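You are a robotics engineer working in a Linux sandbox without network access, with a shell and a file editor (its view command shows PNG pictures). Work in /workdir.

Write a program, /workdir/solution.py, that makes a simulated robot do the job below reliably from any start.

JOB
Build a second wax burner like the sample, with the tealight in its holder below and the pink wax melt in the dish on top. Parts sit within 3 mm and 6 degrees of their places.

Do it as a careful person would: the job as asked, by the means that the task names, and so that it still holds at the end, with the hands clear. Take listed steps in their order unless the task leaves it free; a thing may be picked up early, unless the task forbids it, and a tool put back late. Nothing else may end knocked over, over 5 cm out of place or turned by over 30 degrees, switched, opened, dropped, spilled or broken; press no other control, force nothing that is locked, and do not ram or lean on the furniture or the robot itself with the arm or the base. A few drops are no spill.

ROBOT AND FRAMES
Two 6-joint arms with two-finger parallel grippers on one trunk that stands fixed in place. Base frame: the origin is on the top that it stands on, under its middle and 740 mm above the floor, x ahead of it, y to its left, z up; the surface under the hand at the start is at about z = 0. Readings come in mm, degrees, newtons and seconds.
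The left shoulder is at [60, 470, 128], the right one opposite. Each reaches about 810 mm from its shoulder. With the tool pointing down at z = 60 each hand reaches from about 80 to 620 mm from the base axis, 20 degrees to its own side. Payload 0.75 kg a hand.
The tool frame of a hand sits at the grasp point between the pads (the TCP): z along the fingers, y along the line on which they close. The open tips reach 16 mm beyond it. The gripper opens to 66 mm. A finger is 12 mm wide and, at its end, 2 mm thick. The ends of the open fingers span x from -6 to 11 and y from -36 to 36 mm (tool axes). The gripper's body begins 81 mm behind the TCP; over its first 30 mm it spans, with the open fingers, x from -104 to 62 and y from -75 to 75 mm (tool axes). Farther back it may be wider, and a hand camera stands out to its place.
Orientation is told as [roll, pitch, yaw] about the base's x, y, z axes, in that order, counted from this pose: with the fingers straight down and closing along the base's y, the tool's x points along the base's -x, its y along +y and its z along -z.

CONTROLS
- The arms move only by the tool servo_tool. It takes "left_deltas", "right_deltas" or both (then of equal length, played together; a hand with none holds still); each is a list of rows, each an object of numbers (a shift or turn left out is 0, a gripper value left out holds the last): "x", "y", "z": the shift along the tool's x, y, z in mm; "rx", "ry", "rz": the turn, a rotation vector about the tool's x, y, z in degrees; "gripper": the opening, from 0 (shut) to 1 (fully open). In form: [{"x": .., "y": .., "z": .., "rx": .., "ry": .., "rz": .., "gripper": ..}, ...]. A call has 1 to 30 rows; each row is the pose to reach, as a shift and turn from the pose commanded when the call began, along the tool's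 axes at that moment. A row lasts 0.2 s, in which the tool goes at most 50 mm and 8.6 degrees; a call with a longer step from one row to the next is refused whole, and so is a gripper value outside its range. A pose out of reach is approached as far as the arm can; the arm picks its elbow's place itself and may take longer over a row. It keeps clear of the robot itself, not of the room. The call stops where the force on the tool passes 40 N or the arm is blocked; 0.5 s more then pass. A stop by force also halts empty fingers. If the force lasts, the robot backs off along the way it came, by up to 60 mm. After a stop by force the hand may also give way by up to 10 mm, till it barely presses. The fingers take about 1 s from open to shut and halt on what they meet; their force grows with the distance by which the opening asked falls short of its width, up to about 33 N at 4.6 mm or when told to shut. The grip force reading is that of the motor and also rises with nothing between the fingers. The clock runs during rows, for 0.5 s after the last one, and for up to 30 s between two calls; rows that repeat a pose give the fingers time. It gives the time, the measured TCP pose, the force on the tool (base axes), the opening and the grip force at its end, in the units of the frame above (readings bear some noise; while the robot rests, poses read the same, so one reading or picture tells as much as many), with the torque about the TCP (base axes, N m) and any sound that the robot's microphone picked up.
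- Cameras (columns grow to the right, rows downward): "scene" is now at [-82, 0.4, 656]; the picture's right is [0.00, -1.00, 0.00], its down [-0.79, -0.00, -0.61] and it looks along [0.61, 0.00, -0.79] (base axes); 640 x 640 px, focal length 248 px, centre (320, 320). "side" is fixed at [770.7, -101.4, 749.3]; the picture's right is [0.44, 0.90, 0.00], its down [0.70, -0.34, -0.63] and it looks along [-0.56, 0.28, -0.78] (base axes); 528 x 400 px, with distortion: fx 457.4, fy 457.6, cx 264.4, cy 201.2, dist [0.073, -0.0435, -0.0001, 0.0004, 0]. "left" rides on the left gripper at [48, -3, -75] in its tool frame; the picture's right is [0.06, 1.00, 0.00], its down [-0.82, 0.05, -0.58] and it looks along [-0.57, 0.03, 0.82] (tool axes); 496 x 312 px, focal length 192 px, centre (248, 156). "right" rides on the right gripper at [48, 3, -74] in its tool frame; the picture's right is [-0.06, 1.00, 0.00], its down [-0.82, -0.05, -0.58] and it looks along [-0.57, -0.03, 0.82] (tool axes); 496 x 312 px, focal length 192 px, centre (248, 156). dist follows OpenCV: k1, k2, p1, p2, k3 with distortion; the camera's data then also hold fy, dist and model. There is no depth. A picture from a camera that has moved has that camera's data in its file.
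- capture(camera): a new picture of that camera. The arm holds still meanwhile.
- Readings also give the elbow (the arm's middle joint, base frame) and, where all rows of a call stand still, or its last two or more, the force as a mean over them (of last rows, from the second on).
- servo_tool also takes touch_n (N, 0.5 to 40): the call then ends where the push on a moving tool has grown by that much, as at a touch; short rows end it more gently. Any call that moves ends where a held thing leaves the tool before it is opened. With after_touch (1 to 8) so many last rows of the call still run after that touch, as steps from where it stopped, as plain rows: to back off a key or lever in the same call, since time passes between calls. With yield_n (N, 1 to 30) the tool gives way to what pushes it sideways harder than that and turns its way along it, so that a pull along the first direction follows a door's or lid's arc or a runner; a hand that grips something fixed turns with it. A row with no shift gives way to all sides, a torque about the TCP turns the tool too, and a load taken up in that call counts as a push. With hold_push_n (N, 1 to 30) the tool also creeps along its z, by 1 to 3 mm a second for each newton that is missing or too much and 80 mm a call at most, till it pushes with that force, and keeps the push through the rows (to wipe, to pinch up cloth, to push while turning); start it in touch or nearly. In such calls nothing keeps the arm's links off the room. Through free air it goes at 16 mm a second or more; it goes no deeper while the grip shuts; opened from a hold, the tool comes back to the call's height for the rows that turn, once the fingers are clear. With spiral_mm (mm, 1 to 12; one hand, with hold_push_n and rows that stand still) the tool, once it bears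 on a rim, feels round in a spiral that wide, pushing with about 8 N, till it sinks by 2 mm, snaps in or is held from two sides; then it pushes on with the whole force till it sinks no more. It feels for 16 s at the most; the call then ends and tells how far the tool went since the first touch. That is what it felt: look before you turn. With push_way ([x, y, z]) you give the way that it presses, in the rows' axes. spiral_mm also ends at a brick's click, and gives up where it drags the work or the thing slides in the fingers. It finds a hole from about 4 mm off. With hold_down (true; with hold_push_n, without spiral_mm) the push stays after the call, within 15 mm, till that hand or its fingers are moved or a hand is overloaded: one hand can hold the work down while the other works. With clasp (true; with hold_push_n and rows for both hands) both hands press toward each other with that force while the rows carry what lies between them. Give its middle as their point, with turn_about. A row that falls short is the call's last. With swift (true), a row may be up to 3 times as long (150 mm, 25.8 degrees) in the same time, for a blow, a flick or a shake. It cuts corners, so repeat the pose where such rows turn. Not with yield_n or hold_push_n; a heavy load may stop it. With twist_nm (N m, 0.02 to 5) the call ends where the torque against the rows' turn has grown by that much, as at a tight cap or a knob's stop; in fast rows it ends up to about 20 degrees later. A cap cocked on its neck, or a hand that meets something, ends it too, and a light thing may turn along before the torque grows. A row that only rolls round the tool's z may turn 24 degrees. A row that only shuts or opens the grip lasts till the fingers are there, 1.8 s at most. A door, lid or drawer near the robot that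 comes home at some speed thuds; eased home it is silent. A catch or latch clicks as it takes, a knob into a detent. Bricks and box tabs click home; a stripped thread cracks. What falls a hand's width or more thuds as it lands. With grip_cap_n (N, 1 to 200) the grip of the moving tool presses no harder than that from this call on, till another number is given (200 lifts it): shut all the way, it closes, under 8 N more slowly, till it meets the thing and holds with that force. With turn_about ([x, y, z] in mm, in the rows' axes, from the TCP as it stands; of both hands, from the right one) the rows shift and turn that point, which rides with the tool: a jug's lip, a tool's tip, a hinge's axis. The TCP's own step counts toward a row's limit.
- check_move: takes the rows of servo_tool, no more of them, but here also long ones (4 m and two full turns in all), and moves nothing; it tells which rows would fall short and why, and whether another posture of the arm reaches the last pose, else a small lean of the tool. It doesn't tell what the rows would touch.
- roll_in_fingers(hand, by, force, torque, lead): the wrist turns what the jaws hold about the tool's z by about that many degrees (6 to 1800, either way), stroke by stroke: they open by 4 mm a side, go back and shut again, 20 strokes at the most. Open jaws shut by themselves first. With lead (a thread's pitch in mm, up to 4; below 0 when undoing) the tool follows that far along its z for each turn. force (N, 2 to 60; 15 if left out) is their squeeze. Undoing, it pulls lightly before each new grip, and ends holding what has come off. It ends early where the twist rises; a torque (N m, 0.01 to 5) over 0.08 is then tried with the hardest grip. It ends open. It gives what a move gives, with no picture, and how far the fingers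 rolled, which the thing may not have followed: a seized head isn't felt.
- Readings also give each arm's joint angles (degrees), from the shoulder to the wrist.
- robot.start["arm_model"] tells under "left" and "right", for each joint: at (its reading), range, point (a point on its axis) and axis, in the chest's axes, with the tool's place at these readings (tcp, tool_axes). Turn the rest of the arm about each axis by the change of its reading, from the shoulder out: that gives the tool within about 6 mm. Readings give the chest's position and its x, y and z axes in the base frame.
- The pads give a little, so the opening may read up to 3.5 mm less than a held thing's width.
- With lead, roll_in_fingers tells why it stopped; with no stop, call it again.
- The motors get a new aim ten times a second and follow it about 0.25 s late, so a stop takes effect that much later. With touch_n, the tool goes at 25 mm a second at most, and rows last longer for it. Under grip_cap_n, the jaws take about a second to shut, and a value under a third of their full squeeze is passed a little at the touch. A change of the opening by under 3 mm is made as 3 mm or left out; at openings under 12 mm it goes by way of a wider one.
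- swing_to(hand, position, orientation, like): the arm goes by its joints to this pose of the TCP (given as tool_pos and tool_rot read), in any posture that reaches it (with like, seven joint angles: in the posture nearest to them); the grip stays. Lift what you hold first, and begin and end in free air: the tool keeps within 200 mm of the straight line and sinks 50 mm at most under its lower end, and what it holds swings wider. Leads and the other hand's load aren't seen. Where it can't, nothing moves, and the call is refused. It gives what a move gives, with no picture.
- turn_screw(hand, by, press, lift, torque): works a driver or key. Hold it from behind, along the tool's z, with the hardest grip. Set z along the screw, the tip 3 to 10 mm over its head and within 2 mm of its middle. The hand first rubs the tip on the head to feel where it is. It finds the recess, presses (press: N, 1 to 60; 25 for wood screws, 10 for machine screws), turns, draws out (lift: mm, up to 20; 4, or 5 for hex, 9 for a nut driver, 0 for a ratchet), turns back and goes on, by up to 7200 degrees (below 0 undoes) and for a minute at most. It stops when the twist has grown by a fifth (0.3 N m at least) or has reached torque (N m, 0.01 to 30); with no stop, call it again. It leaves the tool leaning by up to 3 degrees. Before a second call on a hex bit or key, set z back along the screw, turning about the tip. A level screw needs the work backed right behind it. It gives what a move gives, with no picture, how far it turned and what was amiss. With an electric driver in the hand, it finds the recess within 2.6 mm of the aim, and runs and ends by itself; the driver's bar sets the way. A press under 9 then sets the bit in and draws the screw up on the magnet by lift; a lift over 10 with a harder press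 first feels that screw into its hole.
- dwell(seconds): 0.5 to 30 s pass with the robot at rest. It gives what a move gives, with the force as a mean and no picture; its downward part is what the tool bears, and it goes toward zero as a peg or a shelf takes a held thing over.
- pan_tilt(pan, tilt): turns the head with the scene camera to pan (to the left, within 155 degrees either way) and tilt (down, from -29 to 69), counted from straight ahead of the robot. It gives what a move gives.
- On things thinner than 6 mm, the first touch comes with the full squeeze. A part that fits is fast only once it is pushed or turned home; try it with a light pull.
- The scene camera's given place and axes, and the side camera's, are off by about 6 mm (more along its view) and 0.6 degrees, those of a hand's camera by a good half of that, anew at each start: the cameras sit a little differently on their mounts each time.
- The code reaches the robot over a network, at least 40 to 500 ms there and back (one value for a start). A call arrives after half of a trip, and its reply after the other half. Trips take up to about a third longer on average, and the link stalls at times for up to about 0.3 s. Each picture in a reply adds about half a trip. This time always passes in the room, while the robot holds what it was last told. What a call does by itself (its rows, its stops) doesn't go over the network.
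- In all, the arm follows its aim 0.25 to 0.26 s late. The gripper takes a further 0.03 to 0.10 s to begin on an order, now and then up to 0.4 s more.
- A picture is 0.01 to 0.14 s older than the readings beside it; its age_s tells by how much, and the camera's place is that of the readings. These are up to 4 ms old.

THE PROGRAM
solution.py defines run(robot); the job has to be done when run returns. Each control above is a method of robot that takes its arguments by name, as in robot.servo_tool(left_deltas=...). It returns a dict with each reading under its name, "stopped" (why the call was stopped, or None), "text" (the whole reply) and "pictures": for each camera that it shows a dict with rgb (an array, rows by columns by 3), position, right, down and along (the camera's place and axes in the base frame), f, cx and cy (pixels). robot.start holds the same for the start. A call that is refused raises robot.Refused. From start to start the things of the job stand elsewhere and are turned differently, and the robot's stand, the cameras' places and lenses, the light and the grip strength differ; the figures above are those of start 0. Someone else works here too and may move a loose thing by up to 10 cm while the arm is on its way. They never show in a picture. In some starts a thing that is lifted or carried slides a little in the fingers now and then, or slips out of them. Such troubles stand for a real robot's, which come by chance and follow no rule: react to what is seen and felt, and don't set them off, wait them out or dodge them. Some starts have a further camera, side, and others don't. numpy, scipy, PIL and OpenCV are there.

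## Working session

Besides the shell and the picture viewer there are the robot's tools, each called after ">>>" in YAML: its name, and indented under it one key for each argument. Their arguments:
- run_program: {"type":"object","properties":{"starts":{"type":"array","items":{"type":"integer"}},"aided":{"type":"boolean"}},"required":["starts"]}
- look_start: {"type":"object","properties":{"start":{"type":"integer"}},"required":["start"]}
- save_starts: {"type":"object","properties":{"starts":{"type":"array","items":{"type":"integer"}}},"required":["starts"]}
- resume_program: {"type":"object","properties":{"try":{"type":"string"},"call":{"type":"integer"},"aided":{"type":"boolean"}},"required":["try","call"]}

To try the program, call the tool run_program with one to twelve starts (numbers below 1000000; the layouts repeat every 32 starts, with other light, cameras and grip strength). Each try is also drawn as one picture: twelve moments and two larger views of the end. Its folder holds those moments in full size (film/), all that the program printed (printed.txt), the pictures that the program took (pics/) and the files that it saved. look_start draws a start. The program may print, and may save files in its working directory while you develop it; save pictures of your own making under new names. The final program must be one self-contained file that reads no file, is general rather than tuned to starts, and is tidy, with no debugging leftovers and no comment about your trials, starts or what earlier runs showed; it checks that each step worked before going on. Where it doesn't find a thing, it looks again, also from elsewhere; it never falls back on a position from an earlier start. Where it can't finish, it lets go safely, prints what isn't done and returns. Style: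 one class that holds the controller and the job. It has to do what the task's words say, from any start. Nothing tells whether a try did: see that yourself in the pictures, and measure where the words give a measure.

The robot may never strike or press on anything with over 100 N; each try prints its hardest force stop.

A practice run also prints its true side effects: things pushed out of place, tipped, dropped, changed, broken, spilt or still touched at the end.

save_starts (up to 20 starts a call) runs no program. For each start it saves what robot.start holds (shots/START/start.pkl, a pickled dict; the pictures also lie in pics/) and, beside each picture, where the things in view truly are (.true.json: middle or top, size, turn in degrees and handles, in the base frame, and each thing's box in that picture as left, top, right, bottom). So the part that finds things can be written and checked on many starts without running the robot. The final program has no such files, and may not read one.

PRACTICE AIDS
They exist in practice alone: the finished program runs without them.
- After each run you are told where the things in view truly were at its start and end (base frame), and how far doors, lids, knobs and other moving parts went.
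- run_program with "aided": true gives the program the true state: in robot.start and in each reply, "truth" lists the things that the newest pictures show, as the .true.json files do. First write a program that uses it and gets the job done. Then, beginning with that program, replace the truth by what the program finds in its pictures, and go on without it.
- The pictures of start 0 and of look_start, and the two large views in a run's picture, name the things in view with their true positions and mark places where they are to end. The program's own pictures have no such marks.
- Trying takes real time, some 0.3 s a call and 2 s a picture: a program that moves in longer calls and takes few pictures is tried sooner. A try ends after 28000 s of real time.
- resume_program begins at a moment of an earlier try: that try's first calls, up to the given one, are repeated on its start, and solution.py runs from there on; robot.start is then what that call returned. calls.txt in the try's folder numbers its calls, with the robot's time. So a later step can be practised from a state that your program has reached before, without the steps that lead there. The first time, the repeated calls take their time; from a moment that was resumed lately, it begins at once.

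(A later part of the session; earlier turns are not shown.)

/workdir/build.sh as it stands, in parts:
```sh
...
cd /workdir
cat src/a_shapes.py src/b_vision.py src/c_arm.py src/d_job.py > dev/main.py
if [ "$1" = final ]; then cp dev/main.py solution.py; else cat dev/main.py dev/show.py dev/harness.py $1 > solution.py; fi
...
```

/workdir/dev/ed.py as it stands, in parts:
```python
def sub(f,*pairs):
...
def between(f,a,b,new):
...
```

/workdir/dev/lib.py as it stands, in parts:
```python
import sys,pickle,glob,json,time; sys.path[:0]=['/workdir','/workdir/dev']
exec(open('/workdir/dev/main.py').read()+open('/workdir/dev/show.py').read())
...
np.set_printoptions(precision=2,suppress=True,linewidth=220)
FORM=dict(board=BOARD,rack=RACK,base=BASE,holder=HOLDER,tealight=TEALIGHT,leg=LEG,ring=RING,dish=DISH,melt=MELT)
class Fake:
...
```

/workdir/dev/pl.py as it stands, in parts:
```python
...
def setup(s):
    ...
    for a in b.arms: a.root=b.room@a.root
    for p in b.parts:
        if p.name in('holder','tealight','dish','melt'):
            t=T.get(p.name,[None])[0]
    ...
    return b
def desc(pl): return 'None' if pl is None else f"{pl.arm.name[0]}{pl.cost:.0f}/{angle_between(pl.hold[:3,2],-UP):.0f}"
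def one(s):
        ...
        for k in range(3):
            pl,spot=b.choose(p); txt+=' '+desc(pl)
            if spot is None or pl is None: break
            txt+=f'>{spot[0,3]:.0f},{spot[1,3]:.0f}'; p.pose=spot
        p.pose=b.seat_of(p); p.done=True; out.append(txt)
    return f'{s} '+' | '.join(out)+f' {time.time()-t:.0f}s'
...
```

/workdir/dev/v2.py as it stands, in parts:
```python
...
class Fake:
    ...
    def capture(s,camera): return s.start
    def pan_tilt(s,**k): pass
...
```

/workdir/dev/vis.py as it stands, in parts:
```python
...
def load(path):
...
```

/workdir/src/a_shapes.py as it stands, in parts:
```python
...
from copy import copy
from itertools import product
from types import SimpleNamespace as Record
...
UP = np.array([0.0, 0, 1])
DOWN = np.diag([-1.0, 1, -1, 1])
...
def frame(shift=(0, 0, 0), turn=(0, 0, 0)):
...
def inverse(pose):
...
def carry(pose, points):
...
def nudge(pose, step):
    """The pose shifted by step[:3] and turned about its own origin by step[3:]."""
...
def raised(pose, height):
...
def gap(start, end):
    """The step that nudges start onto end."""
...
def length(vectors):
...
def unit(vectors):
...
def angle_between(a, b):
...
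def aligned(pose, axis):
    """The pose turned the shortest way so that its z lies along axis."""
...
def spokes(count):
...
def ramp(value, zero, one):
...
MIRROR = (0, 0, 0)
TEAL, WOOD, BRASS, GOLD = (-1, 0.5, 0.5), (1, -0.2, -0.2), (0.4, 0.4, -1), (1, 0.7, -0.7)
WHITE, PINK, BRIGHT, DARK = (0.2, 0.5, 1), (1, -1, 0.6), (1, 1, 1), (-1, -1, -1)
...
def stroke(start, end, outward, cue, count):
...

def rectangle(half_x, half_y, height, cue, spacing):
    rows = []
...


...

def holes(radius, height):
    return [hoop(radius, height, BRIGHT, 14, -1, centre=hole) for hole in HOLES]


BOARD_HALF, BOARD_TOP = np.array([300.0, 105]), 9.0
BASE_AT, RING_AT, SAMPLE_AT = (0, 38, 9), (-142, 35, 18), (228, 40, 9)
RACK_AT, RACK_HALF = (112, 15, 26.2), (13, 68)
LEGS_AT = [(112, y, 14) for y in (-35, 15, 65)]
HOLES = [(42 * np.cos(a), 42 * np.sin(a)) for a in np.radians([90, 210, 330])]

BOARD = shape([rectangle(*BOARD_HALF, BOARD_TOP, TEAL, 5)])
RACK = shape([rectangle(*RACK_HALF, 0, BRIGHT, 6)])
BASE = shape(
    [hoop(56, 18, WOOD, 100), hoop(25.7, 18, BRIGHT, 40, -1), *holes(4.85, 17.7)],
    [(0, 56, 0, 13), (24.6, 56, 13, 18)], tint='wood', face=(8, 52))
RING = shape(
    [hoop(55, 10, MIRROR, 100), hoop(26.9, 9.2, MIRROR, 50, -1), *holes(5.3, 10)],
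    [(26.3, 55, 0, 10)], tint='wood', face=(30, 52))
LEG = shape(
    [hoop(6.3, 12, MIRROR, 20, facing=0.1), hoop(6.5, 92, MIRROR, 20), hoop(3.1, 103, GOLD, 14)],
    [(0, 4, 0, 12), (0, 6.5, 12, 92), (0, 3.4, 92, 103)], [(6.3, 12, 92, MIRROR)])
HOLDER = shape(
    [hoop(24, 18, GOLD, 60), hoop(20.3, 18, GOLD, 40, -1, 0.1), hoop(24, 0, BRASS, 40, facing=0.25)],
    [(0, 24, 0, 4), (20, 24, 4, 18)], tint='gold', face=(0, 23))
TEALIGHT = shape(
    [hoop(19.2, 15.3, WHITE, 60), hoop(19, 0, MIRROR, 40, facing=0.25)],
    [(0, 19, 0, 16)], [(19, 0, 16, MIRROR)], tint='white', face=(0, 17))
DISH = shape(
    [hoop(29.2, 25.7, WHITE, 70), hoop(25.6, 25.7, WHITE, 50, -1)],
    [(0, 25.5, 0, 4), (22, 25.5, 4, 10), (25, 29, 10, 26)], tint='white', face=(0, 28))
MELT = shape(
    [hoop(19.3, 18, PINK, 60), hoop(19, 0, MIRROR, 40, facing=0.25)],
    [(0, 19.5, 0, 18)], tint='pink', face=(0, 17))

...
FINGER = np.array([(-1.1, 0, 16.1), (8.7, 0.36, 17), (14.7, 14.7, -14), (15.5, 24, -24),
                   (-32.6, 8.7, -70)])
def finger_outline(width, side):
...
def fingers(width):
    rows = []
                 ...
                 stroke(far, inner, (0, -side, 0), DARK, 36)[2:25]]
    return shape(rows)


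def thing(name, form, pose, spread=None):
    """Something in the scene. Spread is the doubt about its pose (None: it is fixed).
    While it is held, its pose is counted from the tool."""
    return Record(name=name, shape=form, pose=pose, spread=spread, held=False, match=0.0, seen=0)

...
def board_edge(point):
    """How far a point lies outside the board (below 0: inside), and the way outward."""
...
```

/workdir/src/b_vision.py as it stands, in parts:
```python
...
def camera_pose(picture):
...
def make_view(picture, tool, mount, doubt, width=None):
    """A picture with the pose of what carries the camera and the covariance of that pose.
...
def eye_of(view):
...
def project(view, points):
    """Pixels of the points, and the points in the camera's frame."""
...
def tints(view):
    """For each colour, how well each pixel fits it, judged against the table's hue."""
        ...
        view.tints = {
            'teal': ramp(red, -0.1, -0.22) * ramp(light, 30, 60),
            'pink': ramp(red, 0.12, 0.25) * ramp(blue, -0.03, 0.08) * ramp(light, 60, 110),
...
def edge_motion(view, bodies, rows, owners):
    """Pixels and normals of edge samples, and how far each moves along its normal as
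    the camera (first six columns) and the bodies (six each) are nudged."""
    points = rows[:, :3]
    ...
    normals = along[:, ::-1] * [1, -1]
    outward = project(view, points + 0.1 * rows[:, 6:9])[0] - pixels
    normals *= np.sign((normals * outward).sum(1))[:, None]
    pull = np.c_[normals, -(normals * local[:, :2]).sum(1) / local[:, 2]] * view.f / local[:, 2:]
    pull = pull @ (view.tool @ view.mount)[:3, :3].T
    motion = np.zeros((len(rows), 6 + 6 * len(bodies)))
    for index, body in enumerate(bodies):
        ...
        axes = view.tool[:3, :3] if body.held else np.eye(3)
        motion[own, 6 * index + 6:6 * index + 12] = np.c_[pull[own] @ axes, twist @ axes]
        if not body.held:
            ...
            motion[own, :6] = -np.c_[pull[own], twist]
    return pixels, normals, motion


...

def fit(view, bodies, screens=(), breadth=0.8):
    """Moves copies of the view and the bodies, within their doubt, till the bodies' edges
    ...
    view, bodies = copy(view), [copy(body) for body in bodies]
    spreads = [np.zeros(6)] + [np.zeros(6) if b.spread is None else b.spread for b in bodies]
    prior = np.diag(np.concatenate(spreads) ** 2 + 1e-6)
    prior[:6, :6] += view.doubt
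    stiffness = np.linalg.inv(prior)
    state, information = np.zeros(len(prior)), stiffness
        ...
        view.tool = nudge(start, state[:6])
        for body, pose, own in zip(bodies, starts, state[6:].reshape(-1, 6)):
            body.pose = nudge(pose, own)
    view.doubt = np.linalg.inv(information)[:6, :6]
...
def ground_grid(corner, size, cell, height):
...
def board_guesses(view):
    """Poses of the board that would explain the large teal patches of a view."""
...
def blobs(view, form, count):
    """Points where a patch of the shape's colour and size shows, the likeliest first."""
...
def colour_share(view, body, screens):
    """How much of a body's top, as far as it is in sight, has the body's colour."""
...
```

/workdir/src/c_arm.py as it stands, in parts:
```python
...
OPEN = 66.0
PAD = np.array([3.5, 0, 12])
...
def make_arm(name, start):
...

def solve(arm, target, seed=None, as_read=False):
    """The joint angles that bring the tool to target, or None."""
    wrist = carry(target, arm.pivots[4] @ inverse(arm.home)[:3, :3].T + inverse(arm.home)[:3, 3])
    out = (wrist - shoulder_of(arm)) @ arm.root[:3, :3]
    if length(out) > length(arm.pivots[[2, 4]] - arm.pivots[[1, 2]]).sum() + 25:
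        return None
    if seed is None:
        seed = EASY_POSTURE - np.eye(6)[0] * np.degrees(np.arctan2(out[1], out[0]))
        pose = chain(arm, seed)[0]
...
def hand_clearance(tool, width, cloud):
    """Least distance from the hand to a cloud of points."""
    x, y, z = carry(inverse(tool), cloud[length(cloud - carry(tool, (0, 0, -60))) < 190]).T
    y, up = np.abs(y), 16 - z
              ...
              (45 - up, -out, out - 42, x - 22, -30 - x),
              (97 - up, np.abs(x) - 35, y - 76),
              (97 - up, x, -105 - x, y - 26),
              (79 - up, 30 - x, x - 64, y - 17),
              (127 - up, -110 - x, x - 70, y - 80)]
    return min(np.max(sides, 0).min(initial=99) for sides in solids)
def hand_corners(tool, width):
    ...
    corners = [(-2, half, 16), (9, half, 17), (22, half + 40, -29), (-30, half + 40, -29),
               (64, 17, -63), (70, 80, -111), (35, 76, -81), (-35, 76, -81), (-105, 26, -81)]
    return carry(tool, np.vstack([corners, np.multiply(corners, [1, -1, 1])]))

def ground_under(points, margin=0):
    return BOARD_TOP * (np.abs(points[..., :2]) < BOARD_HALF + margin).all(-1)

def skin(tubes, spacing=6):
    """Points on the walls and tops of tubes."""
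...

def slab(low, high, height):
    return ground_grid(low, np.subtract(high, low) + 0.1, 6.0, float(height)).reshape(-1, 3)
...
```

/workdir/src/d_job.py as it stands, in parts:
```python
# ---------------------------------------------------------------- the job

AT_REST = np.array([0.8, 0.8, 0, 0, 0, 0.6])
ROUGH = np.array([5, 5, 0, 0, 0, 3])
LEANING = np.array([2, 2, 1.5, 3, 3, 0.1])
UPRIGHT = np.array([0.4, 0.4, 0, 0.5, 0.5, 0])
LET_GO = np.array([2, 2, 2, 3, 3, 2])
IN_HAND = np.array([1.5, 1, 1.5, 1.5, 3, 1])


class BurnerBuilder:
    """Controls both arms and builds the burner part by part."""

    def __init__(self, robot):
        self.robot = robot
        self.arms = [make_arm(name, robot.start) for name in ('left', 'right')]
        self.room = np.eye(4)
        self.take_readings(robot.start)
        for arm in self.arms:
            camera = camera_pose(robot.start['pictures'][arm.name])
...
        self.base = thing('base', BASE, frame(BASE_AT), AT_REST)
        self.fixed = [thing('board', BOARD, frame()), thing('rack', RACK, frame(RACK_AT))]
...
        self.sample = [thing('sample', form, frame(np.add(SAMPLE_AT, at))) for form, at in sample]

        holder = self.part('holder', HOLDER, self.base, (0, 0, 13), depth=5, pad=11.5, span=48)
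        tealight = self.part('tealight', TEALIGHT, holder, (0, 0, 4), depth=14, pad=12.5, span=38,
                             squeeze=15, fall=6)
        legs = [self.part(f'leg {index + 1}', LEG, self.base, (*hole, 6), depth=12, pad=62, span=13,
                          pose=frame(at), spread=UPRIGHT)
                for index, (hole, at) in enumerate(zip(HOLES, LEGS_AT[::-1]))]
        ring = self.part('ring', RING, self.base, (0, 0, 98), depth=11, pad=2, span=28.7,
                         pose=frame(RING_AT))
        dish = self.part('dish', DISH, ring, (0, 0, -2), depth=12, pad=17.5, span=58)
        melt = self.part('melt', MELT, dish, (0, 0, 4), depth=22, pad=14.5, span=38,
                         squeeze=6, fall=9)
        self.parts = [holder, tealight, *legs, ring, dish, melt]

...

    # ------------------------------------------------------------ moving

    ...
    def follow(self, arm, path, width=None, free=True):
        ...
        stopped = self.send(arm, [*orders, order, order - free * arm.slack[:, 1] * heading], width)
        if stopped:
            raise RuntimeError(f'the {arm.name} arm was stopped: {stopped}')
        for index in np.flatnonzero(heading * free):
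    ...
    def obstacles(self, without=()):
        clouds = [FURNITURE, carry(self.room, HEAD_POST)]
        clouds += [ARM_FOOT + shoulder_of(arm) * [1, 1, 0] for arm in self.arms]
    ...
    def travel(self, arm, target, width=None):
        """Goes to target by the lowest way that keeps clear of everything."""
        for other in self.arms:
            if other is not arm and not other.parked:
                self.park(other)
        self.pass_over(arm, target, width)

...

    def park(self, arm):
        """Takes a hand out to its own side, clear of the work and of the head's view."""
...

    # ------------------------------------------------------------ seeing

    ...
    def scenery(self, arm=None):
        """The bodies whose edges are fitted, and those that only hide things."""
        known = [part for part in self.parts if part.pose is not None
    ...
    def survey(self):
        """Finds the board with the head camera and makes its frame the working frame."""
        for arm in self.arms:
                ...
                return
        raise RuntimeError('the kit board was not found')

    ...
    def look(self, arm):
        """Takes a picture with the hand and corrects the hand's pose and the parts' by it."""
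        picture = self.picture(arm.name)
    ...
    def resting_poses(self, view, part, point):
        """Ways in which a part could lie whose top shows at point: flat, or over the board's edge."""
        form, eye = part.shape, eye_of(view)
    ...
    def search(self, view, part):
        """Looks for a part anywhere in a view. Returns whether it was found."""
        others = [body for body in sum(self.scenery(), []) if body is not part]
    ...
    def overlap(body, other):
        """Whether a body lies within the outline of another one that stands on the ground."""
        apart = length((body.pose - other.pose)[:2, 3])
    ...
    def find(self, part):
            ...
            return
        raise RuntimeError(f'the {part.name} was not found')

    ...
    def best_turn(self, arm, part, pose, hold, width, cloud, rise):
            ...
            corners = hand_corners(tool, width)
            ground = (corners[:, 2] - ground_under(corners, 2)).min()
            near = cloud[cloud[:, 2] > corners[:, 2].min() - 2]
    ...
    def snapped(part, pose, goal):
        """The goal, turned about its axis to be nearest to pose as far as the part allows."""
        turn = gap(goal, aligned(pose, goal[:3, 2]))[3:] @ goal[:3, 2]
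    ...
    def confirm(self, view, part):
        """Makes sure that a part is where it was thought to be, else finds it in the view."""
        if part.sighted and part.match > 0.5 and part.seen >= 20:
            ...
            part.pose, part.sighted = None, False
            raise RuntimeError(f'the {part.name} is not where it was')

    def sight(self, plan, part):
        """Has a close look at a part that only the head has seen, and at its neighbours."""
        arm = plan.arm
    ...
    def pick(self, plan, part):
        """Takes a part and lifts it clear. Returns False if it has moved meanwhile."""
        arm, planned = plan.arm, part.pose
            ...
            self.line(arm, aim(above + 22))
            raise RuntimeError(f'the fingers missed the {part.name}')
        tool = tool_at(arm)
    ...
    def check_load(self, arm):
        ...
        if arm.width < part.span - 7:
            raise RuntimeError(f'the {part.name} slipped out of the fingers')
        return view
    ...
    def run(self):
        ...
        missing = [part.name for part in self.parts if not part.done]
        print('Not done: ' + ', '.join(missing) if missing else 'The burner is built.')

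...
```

View /workdir/pics/z.png

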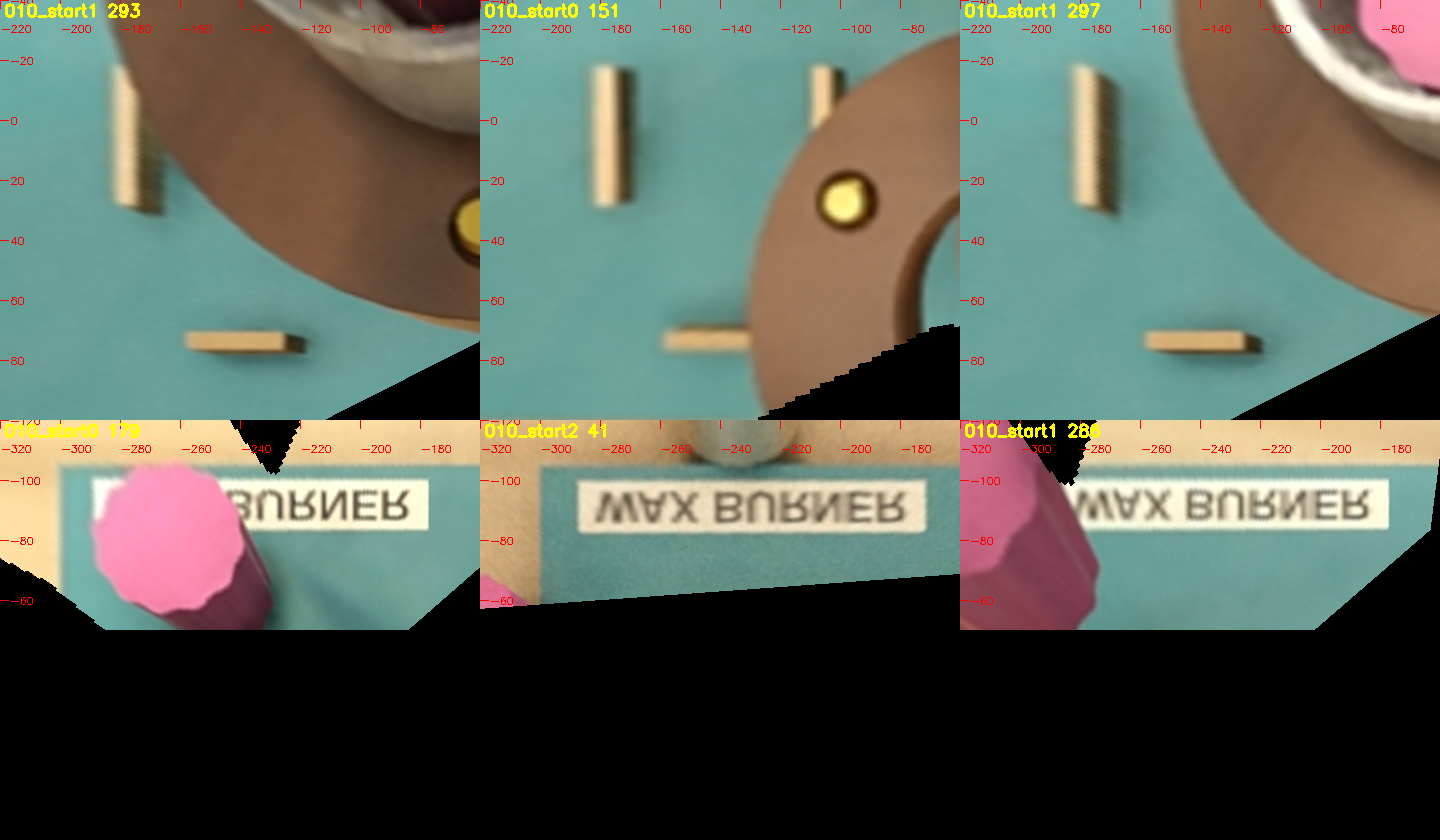

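```bash
cd /workdir && cp -r src src_v1 && cat > dev/p3.py <<'E'
import sys; sys.path.insert(0,'/workdir/dev')
from ed import *
between('src/a_shapes.py','def rectangle(','def holes(','''def rectangle(centre, half, cue, spacing):
    rows = []
    for side, (across, along) in product((-1, 1), (np.eye(3)[:2], np.eye(3)[1::-1])):
        middle, reach = centre + side * across * (across[:2] @ half), along * (along[:2] @ half)
        rows.append(stroke(middle - reach, middle + reach, side * across, cue,
                           int(2 * length(reach) / spacing)))
    return np.vstack(rows)


def shape(edges=(), tubes=(), flanks=(), swell=0.2, tint=None, face=None):
    """Tubes (inner and outer radius, bottom, top) give the solid; flanks are cylinders
    (radius, bottom, top, cue) whose outline shows. Swell is by how much its edges may
    seem to lie outside or inside. Tint is its colour between the two radii of face."""
    return Record(edges=np.vstack([np.zeros((0, 13)), *edges]), tubes=tubes, flanks=flanks,
                  radius=max((tube[1] for tube in tubes), default=0),
                  height=max((tube[3] for tube in tubes), default=0),
                  swell=swell, tint=tint, face=face)


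''')
sub('src/a_shapes.py',
"RACK_AT, RACK_HALF = (112, 15, 26.2), (13, 68)\n","",
"""BOARD = shape([rectangle(*BOARD_HALF, BOARD_TOP, TEAL, 5)])
RACK = shape([rectangle(*RACK_HALF, 0, BRIGHT, 6)])
""","""# What is fixed on the board, as middle of the top and half sizes: the rack, the ring's
# three rails and the label.
FITTINGS = [((112, 15, 26.2), (13, 68)), ((-178.5, 5, 18), (3, 23)), ((-105.5, 5, 18), (3, 23)),
            ((-142, 73.3, 18), (16, 3)), ((-233, -92, 9), (56, 8))]

RIM = rectangle(UP * BOARD_TOP, BOARD_HALF, TEAL, 5)
BOARD = shape([RIM, *(rectangle(*fitting, WOOD, 4) for fitting in FITTINGS)], swell=0)
""",
"(24.6, 56, 13, 18)], tint","(24.6, 56, 13, 18)], swell=0.1, tint",
"[(19, 0, 16, MIRROR)], tint","[(19, 0, 16, MIRROR)], swell=0.5, tint",
"[(0, 19.5, 0, 18)], tint","[(0, 19.5, 0, 18)], swell=0.5, tint",
"    return shape(rows)\n","    return shape(rows, swell=0)\n",
'''    While it is held, its pose is counted from the tool."""
    return Record(name=name, shape=form, pose=pose, spread=spread, held=False, match=0.0, seen=0)''',
'''    While it is held, its pose is counted from the tool. What is built in moves as one."""
    return Record(name=name, shape=form, pose=pose, spread=spread, held=False, built=False,
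                  match=0.0, seen=0)''')
open('/workdir/src/a_shapes.py','r+').write(open('/workdir/src/a_shapes.py').read().rstrip('\n')+'''


def rested(form, pose):
    """The pose of a loose part that stands flat, or leans from the board down to the table."""
    lean = angle_between(pose[:3, 2], UP)
    if lean < 7:
        return raised(aligned(pose, UP), ground_under(pose[:3, 3]) - pose[2, 3])
    return raised(pose, form.tubes[0][1] * np.sin(np.radians(lean)) - pose[2, 3])


def ground_under(points, margin=0):
    return BOARD_TOP * (np.abs(points[..., :2]) < BOARD_HALF + margin).all(-1)


''')
between('src/c_arm.py','def ground_under(','def skin(','')
sub('src/c_arm.py',"""              (97 - up, np.abs(x) - 35, y - 76),
              (97 - up, x, -105 - x, y - 26),
              (79 - up, 30 - x, x - 64, y - 17),
              (127 - up, -110 - x, x - 70, y - 80)]""","""              (97 - up, up - 140, np.abs(x) - 33, y - 76),
              (97 - up, up - 165, x, -105 - x, y - 26),
              (79 - up, up - 135, 30 - x, x - 64, y - 17),
              (97 - up, np.hypot(x, y) - 52)]""",
"(64, 17, -63), (70, 80, -111), (35, 76, -81), (-35, 76, -81), (-105, 26, -81)]","(64, 17, -63), (33, 76, -81), (-33, 76, -81), (-105, 26, -81)]",
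"carry(tool, (0, 0, -60))) < 190]","carry(tool, (0, 0, -90))) < 190]")
between('src/c_arm.py','def slab(','HEAD_POST','''def slab(centre, half):
    low, high = np.subtract(centre[:2], half), np.add(centre[:2], half)
    return np.array([(*spot, centre[2]) for spot in product(
        *(np.linspace(a, b, int((b - a) / 6) + 2) for a, b in zip(low, high)))])


SIGN = ((228, -42, 29), (45, 10))
FURNITURE = np.vstack([RIM[:, :3], *(slab(*block) for block in (*FITTINGS[:4], SIGN))])
''')
sub('src/b_vision.py',
'''    the camera (first six columns) and the bodies (six each) are nudged."""''','''    the camera is nudged (first six columns) and the bodies are nudged and swell (seven each)."""''',
"""    outward = project(view, points + 0.1 * rows[:, 6:9])[0] - pixels
    normals *= np.sign((normals * outward).sum(1))[:, None]
""","""    outward = ((project(view, points + 0.1 * rows[:, 6:9])[0] - pixels) * normals).sum(1) / 0.1
    normals *= np.sign(outward)[:, None]
""",
"6 + 6 * len(bodies)","6 + 7 * len(bodies)",
"        motion[own, 6 * index + 6:6 * index + 12] = np.c_[pull[own] @ axes, twist @ axes]",
"        motion[own, 7 * index + 6:7 * index + 13] = np.c_[pull[own] @ axes, twist @ axes,\n                                                          np.abs(outward[own])]",
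"def fit(view, bodies, screens=(), breadth=0.8):",'''def joint_doubt(view, bodies, sway):
    """The covariance of all that is fitted. Sway is the doubt about x, y and turn
    that the built-in bodies share."""
    spreads = [np.r_[np.zeros(6) if b.spread is None else b.spread, b.shape.swell] for b in bodies]
    doubt = np.diag(np.concatenate([np.zeros(6), *spreads]) ** 2 + 1e-6)
    doubt[:6, :6] += view.doubt
    shared = np.zeros((len(doubt), 3))
    built = [index for index, body in enumerate(bodies) if body.built]
    for index in built:
        x, y = np.radians((bodies[index].pose - bodies[built[0]].pose)[:2, 3])
        shared[7 * index + np.array([6, 7, 11])] = [[1, 0, -y], [0, 1, x], [0, 0, 1]]
    return doubt + (shared * sway) @ (shared * sway).T


def fit(view, bodies, screens=(), breadth=0.8, sway=(1, 1, 0.7)):''',
"""    spreads = [np.zeros(6)] + [np.zeros(6) if b.spread is None else b.spread for b in bodies]
    prior = np.diag(np.concatenate(spreads) ** 2 + 1e-6)
    prior[:6, :6] += view.doubt
""","    prior = joint_doubt(view, bodies, sway)\n",
"""            break
        pixels, normals, motion""","""            break
        rows[:, :3] += rows[:, 6:9] * state[12::7][owners, None]
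        pixels, normals, motion""",
"state[6:].reshape(-1, 6)):\n            body.pose = nudge(pose, own)","state[6:].reshape(-1, 7)):\n            body.pose = nudge(pose, own[:6])",
"""            'teal': ramp(""","""            'table': ramp(np.abs(red - 0.17), 0.16, 0.1) * ramp(np.abs(blue + 0.3), 0.2, 0.12),
            'teal': ramp(""")
E
python3 dev/p3.py && python3 - <<'E'
s=open('/workdir/src/d_job.py').read()
moving=s[s.index("    # ------------------------------------------------------------ moving"):s.index("    # ------------------------------------------------------------ seeing")]
head='''# ---------------------------------------------------------------- the job

# Doubt about a part's pose (three shifts, three turns) in different situations.
AT_REST = np.array([0.8, 0.8, 0, 0, 0, 0.6])
ROUGH = np.array([5, 5, 0, 0, 0, 6])
LEANING = np.array([1.5, 1.5, 0.5, 2.5, 2.5, 0.1])
UPRIGHT = np.array([0.3, 0.3, 0, 0.4, 0.4, 0])
SEATED = np.array([0.3, 0.3, 0, 0, 0, 0.1])
LET_GO = np.array([2, 2, 1.5, 2.5, 2.5, 2])
IN_HAND = np.array([1.2, 0.6, 1, 1, 2.5, 1])
SLID = np.array([4, 1, 4, 2, 10, 3])


class BurnerBuilder:
    """Controls both arms and builds the burner part by part."""

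    def __init__(self, robot):
        self.robot = robot
        self.arms = [make_arm(name, robot.start) for name in ('left', 'right')]
        self.room, self.overview = np.eye(4), None
        self.take_readings(robot.start)
        for arm in self.arms:
            camera = camera_pose(robot.start['pictures'][arm.name])
            arm.mount = inverse(chain(arm, arm.joints)[0]) @ camera
        self.board = thing('board', BOARD, frame())
        sample = [(BASE, (0, 0, 0)), (RING, (0, 0, 98)), (DISH, (0, 0, 96)), (MELT, (0, 0, 100))]
        sample += [(HOLDER, (0, 0, 13)), (TEALIGHT, (0, 0, 17))]
        sample += [(LEG, (*hole, 6)) for hole in HOLES]
        self.sample = [thing('sample', form, frame(np.add(SAMPLE_AT, at))) for form, at in sample]

        self.base = base = self.part('base', BASE, at=BASE_AT)
        base.built, base.spread = True, np.zeros(6)
        holder = self.part('holder', HOLDER, base, (0, 0, 13), depth=5, span=48, tips=(7, 11))
        tealight = self.part('tealight', TEALIGHT, holder, (0, 0, 4), depth=14, span=38,
                             tips=(8, 10.5), squeeze=18)
        legs = [self.part(f'leg {index + 1}', LEG, base, (*hole, 6), at, depth=12, span=13,
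                          tips=(57,), spread=UPRIGHT)
                for index, (hole, at) in enumerate(zip(HOLES, LEGS_AT[::-1]))]
        ring = self.part('ring', RING, base, (0, 0, 98), RING_AT, depth=11, span=28.7,
                         tips=(-3, 2), dip=20, fuss=1.5, after=[tealight, *legs])
        dish = self.part('dish', DISH, ring, (0, 0, -2), depth=12, span=58, tips=(14.5,))
        melt = self.part('melt', MELT, dish, (0, 0, 4), depth=22, span=38, tips=(10.5,),
                         squeeze=6, dip=3, fuss=3)
        self.parts = [holder, tealight, *legs, ring, dish, melt]

    @staticmethod
    def part(name, form, host=None, seat=(0, 0, 0), at=None, **traits):
        """A part that goes depth deep into its seat on host, after certain others. The fingers
        take it where it is span wide, with squeeze, their tips at one of the heights in tips.
        They may dip that far below the seat's rim. Fuss is the cost of leaning the hand there."""
        part = thing(name, form, at and frame(at), AT_REST)
        vars(part).update(host=host, seat=frame(seat), after=[], squeeze=200, dip=-1, fuss=0,
                          sighted=at is not None, not_at=[], steps=0, source=None, goal=None)
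        vars(part).update(traits)
        return part

'''
open('/workdir/src/d_job.py','w').write(head+moving)
E
cat > src/e_job.py <<'E'
    # ------------------------------------------------------------ seeing

    def picture(self, camera):
        return self.robot.capture(camera=camera)['pictures'][camera]

    def scenery(self, arm=None):
        """The bodies whose edges are fitted, and those that only hide things."""
        known = [part for part in (self.base, *self.parts) if part.pose is not None
                 and (not part.held or arm is not None and part is arm.load)]
        return ([self.board, *self.sample[:4], *(part for part in known if part.sighted)],
                [*self.sample[4:], *(part for part in known if not part.sighted)])

    def survey(self):
        """Finds the board with the head camera and makes its frame the working frame."""
        for arm in self.arms:
            self.follow(arm, self.sweep(arm, [arm.joints, self.lifted(arm, arm.joints, 260)]), OPEN)
            self.park(arm)
        for pan in (None, 0, 30, -30):
            if pan is not None:
                self.robot.pan_tilt(pan=pan, tilt=55)
            picture = self.picture('scene')
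            boards = board_guesses(make_view(picture, camera_pose(picture), np.eye(4), None))
            fits = [(self.head_view(picture, inverse(board)), board) for board in boards]
            view, board = max(fits, key=lambda found: found[0].hits, default=(None, None))
            if fits and view.hits > max(200, 0.5 * view.samples):
                self.room, self.overview = inverse(board), view
                for arm in self.arms:
                    arm.root = self.room @ arm.root
                for part in sorted(self.parts, key=lambda part: -part.shape.radius):
                    if part.pose is None:
                        self.search(view, part)
                return
        raise RuntimeError('the kit board was not found')

    def head_view(self, picture, room):
        doubt = np.diag(np.square([12, 12, 10, 0.8, 0.8, 1.2]))
        view = make_view(picture, room @ camera_pose(picture), np.eye(4), doubt)
        return fit(view, *self.scenery())[0]

    def calibrate(self, arm):
        """Before an arm's first task: finds where its camera sits from the outline of the
        fingers, and its readings' error from above the board, where many edges show."""
        outward = (self.base.pose[:3, 3] - shoulder_of(arm)) * [1, 1, 0]
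        yaw = np.degrees(np.arctan2(outward[1], outward[0]))
        spot = shoulder_of(arm) * [1, 1, 0] + unit(outward) * min(length(outward), 440) + UP * 190
        self.travel(arm, frame(spot, (0, 0, yaw)) @ DOWN, OPEN)
        doubt = np.diag(np.square([3.5, 2, 4.5, 0.25, 0.25, 0.25]))
        for width in (30, OPEN):
            self.grip(arm, width)
            view, (hand,) = fit(make_view(self.picture(arm.name), arm.mount, np.eye(4), doubt),
                                [thing('fingers', fingers(arm.width), np.eye(4))])
            if hand.match > 0.7:
                arm.mount, doubt = view.tool, view.doubt + np.diag([0.1, 0.1, 0.1, 0, 0, 0])
        arm.calibrated = True
        self.look(arm)

    def look(self, arm):
        """Takes a picture with the hand and corrects the hand's pose and the parts' by it."""
        read, jacobian = chain(arm, arm.joints)
        since = gap(chain(arm, arm.seen_at)[0], read)
        way, turn = length(since[:3]), length(since[3:])
        drift = np.r_[[0.04 + 0.002 * way + 0.006 * turn] * 6, [0.35 + 0.012 * way] * 3, [0] * 3]
        arm.error_doubt = arm.error_doubt + np.diag(drift ** 2)
        arm.seen_at = arm.joints
        mapping = error_map(read, jacobian)
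        doubt = mapping @ arm.error_doubt @ mapping.T
        bodies, screens = self.scenery(arm)
        start = make_view(self.picture(arm.name), tool_at(arm), arm.mount, doubt, arm.width)
        view, fitted = fit(start, bodies, screens)
        if view.hits < 0.8 * view.samples:
            for breadth, sway in ((0.3, 1), (2.5, 1), (0.8, 5)):
                other = fit(start, bodies, screens, breadth, sway)
                if other[0].hits > view.hits + 3:
                    view, fitted = other
        if view.hits > max(25, 0.3 * view.samples):
            gain = arm.error_doubt @ mapping.T @ np.linalg.inv(doubt)
            arm.error = arm.error + gain @ (gap(read, view.tool) - mapping @ arm.error)
            arm.error_doubt = arm.error_doubt - gain @ (doubt - view.doubt) @ gain.T
        view.tool = tool_at(arm)
        for body, found in zip(bodies, fitted):
            body.match, body.seen = found.match, found.seen
        whole = self.shows([body for body in bodies if body.built])
        for body, found in zip(bodies, fitted):
            if body.spread is not None and (whole if body.built else self.shows([body])):
                body.pose = rested(body.shape, found.pose) if body.spread is LEANING else found.pose
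        return view

    @staticmethod
    def shows(bodies):
        """Whether the last picture showed these bodies where they are thought to be."""
        seen = sum(body.seen for body in bodies)
        return seen >= 20 and sum(body.seen * body.match for body in bodies) > 0.55 * seen

    @staticmethod
    def resting_poses(view, form, point):
        """Ways in which a part could lie whose top shows at point: flat, or over the board's edge."""
        eye, foot = eye_of(view), form.tubes[0][1]

        def on_ray(height):
            return eye + (point - eye) * (height - eye[2]) / (point[2] - eye[2])

        beyond, outward = board_edge(point)
        for turn in (0, 30, 60, 90) if form.tint == 'wood' else (0,):
            for level, possible in ((0, beyond > foot - 12), (BOARD_TOP, beyond < 10)):
                if possible:
                    yield frame(on_ray(level + form.height) - UP * form.height, UP * turn), ROUGH
            if -12 < beyond < foot + 10 and view.width is not None:
                for lean in np.radians([13, 21, 29]):
                    axis = UP * np.cos(lean) + outward * np.sin(lean)
                    top = on_ray(foot * np.sin(lean) + form.height * axis[2])
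                    yield aligned(frame(top - axis * form.height, UP * turn), axis), ROUGH + LEANING

    def search(self, view, part):
        """Looks for a part anywhere in a view. Returns whether it was found."""
        if part.shape is LEG:
            return False
        others = [body for body in sum(self.scenery(), []) if body is not part]
        near = view.width is not None
        best, best_score = None, 0.62 if near else 0.5
        steady = copy(view)
        steady.doubt = np.zeros((6, 6))
        for point in blobs(view, part.shape, 5):
            if not near and any(length((point - spot)[:2]) < 25 for spot in part.not_at):
                continue
            for pose, spread in self.resting_poses(view, part.shape, point):
                found = fit(steady, [thing(part.name, part.shape, pose, spread)], others)[1][0]
                if any(self.overlap(found, other) for other in others):
                    continue
                leans = angle_between(found.pose[:3, 2], UP) > 7
                score = (0.65 * found.match * min(1, found.seen / (0.55 * len(part.shape.edges)))
                         + 0.35 * colour_share(view, found, others) - 0.03 * leans)
                if score > best_score and leans == (spread is not ROUGH):
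                    best, best_score = found, score
        if best is not None:
            flat = best.spread is ROUGH
            part.pose = best.pose if flat else rested(part.shape, best.pose)
            part.spread, part.sighted = AT_REST if flat else LEANING, near
            part.match, part.seen = best.match, best.seen
        return best is not None

    @staticmethod
    def overlap(body, other):
        """Whether a body lies within the outline of another one that stands on the ground."""
        apart = length((body.pose - other.pose)[:2, 3])
        return other.shape.radius > 0 and apart < body.shape.radius + other.shape.radius - 8

    def lose(self, part):
        part.source, part.pose, part.sighted = part.pose, None, False

    def confirm(self, view, part):
        """Makes sure that a part is where it was thought to be, else finds it in the view."""
        if not (part.sighted and self.shows([part])) and not self.search(view, part):
            if not part.sighted:
                part.not_at.append(part.pose[:3, 3])
            self.lose(part)
            raise RuntimeError(f'the {part.name} is not where it was')

    def inspect(self, point, distance):
        """Points a hand at a place from some distance. Returns its view, or None."""
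        cloud, best = self.obstacles(), (np.inf, None, None)
        for arm, lean in product(self.arms, (0, 15, 30, 45, 58)):
            hold = frame(turn=(0, -lean, 0)) @ DOWN @ frame((0, 0, -distance))
            cost, tool = self.best_turn(arm, frame(point), hold, 30, OPEN, cloud, 0)
            cost += 0.5 * lean + 15 * arm.parked
            if cost < best[0]:
                best = cost, arm, tool
        _, arm, tool = best
        if arm is None:
            return None
        if not arm.calibrated:
            self.calibrate(arm)
        self.travel(arm, tool, OPEN)
        return self.look(arm)

    def sight(self, part):
        """Has a close look at a part that only the head has seen, and at its neighbours."""
        point = part.pose[:3, 3]
        view = self.inspect(point, 120) or self.inspect(point, 190)
        if view is None:
            self.lose(part)
            raise RuntimeError(f'no hand can look at the {part.name}')
        for other in sorted(self.parts, key=lambda other: -other.shape.radius):
            if other is not part and other.pose is not None and not other.sighted:
                if length(other.pose[:3, 3] - point) < 130:
                    self.search(view, other)
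        self.confirm(view, part)

    def find(self, part):
        """Looks for a missing part where it was last, with the head, then from many places."""
        last = np.zeros(3) if part.source is None else part.source[:3, 3] * [1, 1, 0]
        view = None if part.source is None else self.inspect(last, 200)
        if view is not None and self.search(view, part):
            return
        self.clear_view()
        for pan, tilt in ((0, 55), (35, 62), (-35, 62)):
            self.robot.pan_tilt(pan=pan, tilt=tilt)
            if self.search(self.head_view(self.picture('scene'), self.room), part):
                return
        places = ground_grid((-420, -130), (700, 270), 130.0, 0.0).reshape(-1, 3)
        for place in places[np.argsort(length(places - last))]:
            view = self.inspect(place, 200)
            if view is not None and self.search(view, part):
                return
        part.steps = MOST_STEPS
        raise RuntimeError(f'the {part.name} was not found')

    # ------------------------------------------------------------ planning

    @staticmethod
    def holds(part):
        """Ways to hold a part: a cost, the hand's lean and the tool's pose in the part's frame."""
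        for lean, (rank, tips) in product((0, 12, -12, 22, -22, 32, 42, 52), enumerate(part.tips)):
            tool = frame(turn=(0, -lean, 0)) @ DOWN @ frame(-PAD)
            tool = raised(tool, tips - carry(tool, FINGER[:2])[:, 2].min())
            cost = 0.6 * abs(lean) + max(lean - 32, 0) + 12 * rank
            if part.shape is RING:
                wall = frame(turn=(0, 0, 30)) @ frame((RING.radius - part.span / 2, 0, 0))
                for side in (90, -90):
                    yield cost, abs(lean), wall @ frame(turn=(0, 0, side)) @ tool
            else:
                yield cost, abs(lean), tool

    @staticmethod
    def opening(part):
        return min(OPEN, part.span + 20)

    @staticmethod
    def pitch(part):
        """The step between the turns about its axis that make no difference to a part."""
        return 120 if part.shape is RING else 15

    @staticmethod
    def best_turn(arm, pose, hold, pitch, width, cloud, rise):
        """The cost and the tool's pose for a hold on something at pose, at the best of its turns.
        The hand must be able to come to it and to rise from it."""
        outward = unit((pose[:3, 3] - shoulder_of(arm)) * [1, 1, 0])
        tools = [pose @ frame(turn=(0, 0, turn)) @ hold for turn in range(0, 360, pitch)]
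        best = np.inf, None
        for tool in sorted(tools, key=lambda tool: tool[:3, 0] @ outward):
            if 0.07 * angle_between(-tool[:3, 0] * [1, 1, 0], outward) > best[0]:
                break
            corners = hand_corners(tool, width)
            ground = (corners[:, 2] - ground_under(corners, 2) - [0, 0, *[8] * 6] * np.ones((2, 1)).reshape(-1, 1).ravel()[0] if False else corners[:, 2] - ground_under(corners, 2)).min()
            if ground < 1.5 or not within_reach(arm, tool):
                continue
            near = cloud[cloud[:, 2] > corners[:, 2].min() - 2]
            ways = [tool, backed(tool, 20), backed(tool, 45), raised(tool, rise)]
            room = min(hand_clearance(way, width, near) for way in ways)
            cost = 2.5 * max(14 - room, 0) + 6 * max(5 - ground, 0) + 60 * max(0.8 + tool[2, 2], 0)
            if room > 1 and cost < best[0]:
                joints = solve(arm, tool)
                if joints is not None:
                    cost += max(strain(arm, solve(arm, way, joints)) for way in (tool, *ways[2:]))
                    if cost < best[0]:
                        best = cost, tool
        return best

    @staticmethod
    def seat_of(part):
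        return aligned(part.host.pose, UP) @ part.seat

    @staticmethod
    def entry(part, hold, spot):
        """How deep a held part has to go down, and how much of that it has to fall because
        the fingertips have no room."""
        if spot is not None:
            return 3, 0
        tips = carry(hold, np.vstack([finger_outline(part.span, side)[:2] for side in (-1, 1)]))
        return part.depth, float(np.clip(part.depth - tips[:, 2].min() - part.dip, 0, part.depth))

    def delivery(self, arm, part, hold, spot, cloud):
        """The cost and the tool's pose for letting a part go in its seat, or at a spot."""
        depth, fall = self.entry(part, hold, spot)
        goal = raised(self.seat_of(part), fall) if spot is None else spot
        return self.best_turn(arm, goal, hold, self.pitch(part), part.span + 8, cloud,
                              depth - fall + 15)

    def plan(self, part, start, spot=None):
        """The cheapest way for one arm to take a part from start to its seat (or to spot)."""
        cloud, best = self.obstacles([part]), Record(cost=np.inf, spot=spot)
        beside = self.obstacles([part, part.host if spot is None else None])
        for (cost, lean, hold), arm in product(self.holds(part), self.arms):
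            cost += part.fuss * lean * (spot is None)
            if cost < best.cost:
                extra, tool = self.best_turn(arm, start, hold, self.pitch(part), self.opening(part),
                                             cloud, part.depth + 20)
                cost += extra
            if cost < best.cost:
                cost += self.delivery(arm, part, hold, spot, beside)[0]
            if cost < best.cost:
                vars(best).update(cost=cost, arm=arm, tool=tool, hold=hold)
        return best

    def free_spots(self, part, first):
        """Bare, flat places with room all round, where arm first and the one nearest to the
        base reach with ease. Only the table between the board and the robot is trusted."""
        cloud, radius = self.obstacles([part]), part.shape.radius
        spots = ground_grid((-340, -260), (600, 540), 20.0, 0.0).reshape(-1, 3)
        spots[:, 2] = ground_under(spots)
        spots = spots[(np.abs(spots[:, 1]) < BOARD_HALF[1])
                      | (spots[:, 1] * (self.room[1, 3] - spots[:, 1]) > 0)]
        cost = 0.3 * length(spots - self.base.pose[:3, 3])
        for arm in (first, self.nearest_arm(self.base)):
            cost += np.maximum(np.abs(length((spots - shoulder_of(arm))[:, :2]) - 350) - 100, 0)
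        margin = np.where(cloud[:, 2] > BOARD_TOP + 1, 30, 10) + np.clip(cloud[:, 2] / 2 - 15, 0, 60)
        taken = []
        for spot in spots[np.argsort(cost)]:
            if ((length((cloud - spot)[:, :2]) - margin).min() > radius
                    and all(length(spot - other) > 45 for other in taken)
                    and (spot[2] > 0 or bare(self.overview, spot, radius + 25))):
                taken.append(spot)
                yield frame(spot)
                if len(taken) == 8:
                    return

    def nearest_arm(self, part):
        return min(self.arms, key=lambda arm: length(shoulder_of(arm) - part.pose[:3, 3]))

    def choose(self, part):
        """The plan for a part's next move: to its seat, or to a spot where a better hold or
        the other arm can take it. Its cost is infinite where there is none."""
        direct = self.plan(part, part.pose)
        if direct.cost > 70 and part.shape is not LEG:
            for spot in self.free_spots(part, self.nearest_arm(part)):
                first = self.plan(part, part.pose, spot)
                if first.cost < direct.cost - 10 and self.plan(part, spot).cost < direct.cost - 20:
                    return first
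        return direct

    # ------------------------------------------------------------ handling

    @staticmethod
    def snapped(part, pose, goal):
        """The goal, turned about its axis to be nearest to pose as far as the part allows."""
        turn = gap(goal, aligned(pose, goal[:3, 2]))[3:] @ goal[:3, 2]
        if part.shape is RING:
            turn = 120 * round(turn / 120)
        return goal @ frame(turn=(0, 0, turn))

    def pick(self, plan, part):
        """Takes a part and lifts it clear."""
        arm, planned = plan.arm, part.pose

        def aim(distance):
            turned = self.snapped(part, planned, part.pose)
            return backed(turned @ inverse(planned) @ plan.tool, distance)

        above = part.shape.height - part.tips[0] + 10
        self.travel(arm, aim(above + 22), self.opening(part))
        for distance in (above, 0, 0):
            try:
                self.confirm(self.look(arm), part)
                if length((part.pose - planned)[:3, 3]) > 12:
                    raise RuntimeError(f'the {part.name} has moved')
            except RuntimeError:
                self.line(arm, backed(plan.tool, above + 22))
                raise
            if length(gap(tool_at(arm), aim(distance))[:3]) > 1.8:
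                self.settle(arm, aim(distance), 1.3)
        self.grip(arm, 0, part.squeeze)
        if not -5 < arm.width - part.span < 2.5:
            self.grip(arm, self.opening(part))
            self.line(arm, aim(above + 22))
            raise RuntimeError(f'the fingers missed the {part.name}')
        tool = tool_at(arm)
        centred = gap(tool, aim(0))[:3] @ tool[:3, 1] * tool[:3, 1]
        part.source, part.goal = part.pose, plan.spot
        part.pose = inverse(tool) @ frame(-centred) @ part.pose
        part.held, part.spread, arm.load = True, IN_HAND, part
        self.line(arm, raised(tool, part.depth + 20), 6, free=False)
        self.check_load(arm)

    def feel_load(self, arm):
        """Notices by the opening where a load has left the fingers."""
        part = arm.load
        if part is not None and arm.width < part.span - 7:
            part.pose, part.held, arm.load = tool_at(arm) @ part.pose, False, None
            self.lose(part)
            raise RuntimeError(f'the {part.name} slipped out of the fingers')

    def check_load(self, arm):
        """Looks at what the hand holds, and finds it anew if it has slid in the fingers."""
        part = arm.load
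        view = self.look(arm)
        if part.match < 0.7:
            steady, guess = copy(view), copy(part)
            steady.doubt, guess.spread = np.zeros((6, 6)), SLID
            for turn in (0, 18, -18):
                guess.pose = frame(PAD, (0, turn, 0)) @ frame(-PAD) @ part.pose
                found = fit(steady, [guess])[1][0]
                if found.seen >= 20 and found.match > part.match + 0.08:
                    part.pose, part.match = found.pose, found.match

    def put(self, arm):
        """Brings the load to its seat or to a free spot, sets it down and lets go."""
        part = arm.load
        spots = [] if part.shape is LEG else self.free_spots(part, arm)
        for spot in chained([part.goal], spots, [part.source]):
            cloud = self.obstacles([part.host if spot is None else None])
            tool = self.delivery(arm, part, inverse(part.pose), spot, cloud)[1]
            if tool is not None:
                break
        else:
            raise RuntimeError(f'the {part.name} cannot be put down')

        def goal():
            return self.seat_of(part) if spot is None else spot

        def aim(height):
            turned = self.snapped(part, tool_at(arm) @ part.pose, goal())
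            return raised(turned, height) @ inverse(part.pose)

        def offset():
            return (tool_at(arm) @ part.pose - goal())[:3, 3]

        def line_up(height):
            for _ in range(4):
                self.settle(arm, aim(height), 1.0, part.pose[:3, 3])
                self.check_load(arm)
                if length(offset()[:2]) < (1.1 if spot is None else 5):
                    break

        depth, fall = self.entry(part, inverse(part.pose), spot)
        self.travel(arm, raised(tool, depth - fall + 15))
        self.check_load(arm)
        for _ in range(5):
            line_up(depth + 4)
            depth, fall = self.entry(part, inverse(part.pose), spot)
            self.line(arm, aim(fall if fall else -2), 3, free=False)
            self.check_load(arm)
            if spot is not None or offset()[2] < fall + 0.55 * (depth - fall):
                break
            self.line(arm, raised(tool_at(arm), depth + 6 - offset()[2]), 5, free=False)
        if spot is None and part.shape is MELT and length(offset()[:2]) > 1.1:
            line_up(fall)
        self.release(arm, self.snapped(part, tool_at(arm) @ part.pose, goal()), fall)
        self.judge(arm, part)

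    def release(self, arm, expected, fall):
        """Opens the fingers and draws back."""
        part = arm.load
        part.pose, part.held, part.spread, arm.load = expected, False, LET_GO, None
        self.grip(arm, min(OPEN, arm.width + 5 if fall else part.span + 8))
        tool = raised(tool_at(arm), 10)
        self.line(arm, tool, 5, free=False)
        self.line(arm, backed(tool, part.shape.height - part.tips[0] + 20))
        self.grip(arm, OPEN)

    def judge(self, arm, part):
        """Looks at how a part has come to lie, and notes whether it is in its seat."""
        self.confirm(self.look(arm), part)
        miss = gap(self.snapped(part, part.pose, self.seat_of(part)), part.pose)
        aside = length(miss[:2])
        if (aside < (8 if part.shape is MELT else 2.5) and abs(miss[2]) < max(2.5, 0.35 * part.depth)
                and length(miss[3:]) < 5):
            part.pose = raised(aligned(part.pose, UP), -miss[2])
            part.built, part.spread = True, UPRIGHT if part.shape is LEG else SEATED
        elif part.shape is not LEG and not self.overlap(part, self.base):
            part.pose = rested(part.shape, part.pose)
            part.spread = AT_REST if part.pose[2, 2] > 0.999 else LEANING

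    # ------------------------------------------------------------ the order of work

    def advance(self):
        """Takes the next step of the work. Returns False where none is left."""
        for arm in self.arms:
            if arm.load is not None and arm.load.steps < MOST_STEPS + 3:
                arm.load.steps += 1
                self.put(arm)
                return True
        due = [part for part in self.parts if not part.built and part.steps < MOST_STEPS
               and not part.held and all(other.built for other in (part.host, *part.after))]
        while due:
            part = due.pop(0)
            part.steps += 1
            if part.pose is None:
                self.find(part)
            elif not part.sighted:
                self.sight(part)
            elif (plan := self.choose(part)).cost == np.inf:
                due.sort(key=lambda other: length((other.pose - part.pose)[:2, 3]))
                continue
            elif not plan.arm.calibrated:
                self.calibrate(plan.arm)
            else:
                self.pick(plan, part)
            return True
        return False

    def run(self):
        try:
            self.survey()
        except (RuntimeError, self.robot.Refused) as trouble:
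            print(f'Nothing is done: {trouble}')
            return
        while True:
            try:
                if not self.advance():
                    break
            except (RuntimeError, self.robot.Refused) as trouble:
                print(f'Trouble: {trouble}')
        self.clear_view()
        missing = [part.name for part in self.parts if not part.built]
        print('Not done: ' + ', '.join(missing) if missing else 'The burner is built.')


def run(robot):
    BurnerBuilder(robot).run()
E
python3 - <<'E'
import sys; sys.path.insert(0,'/workdir/dev')
from ed import *
sub('src/e_job.py',"(corners[:, 2] - ground_under(corners, 2) - [0, 0, *[8] * 6] * np.ones((2, 1)).reshape(-1, 1).ravel()[0] if False else corners[:, 2] - ground_under(corners, 2)).min()","(corners[:, 2] - ground_under(corners, 2)).min()")
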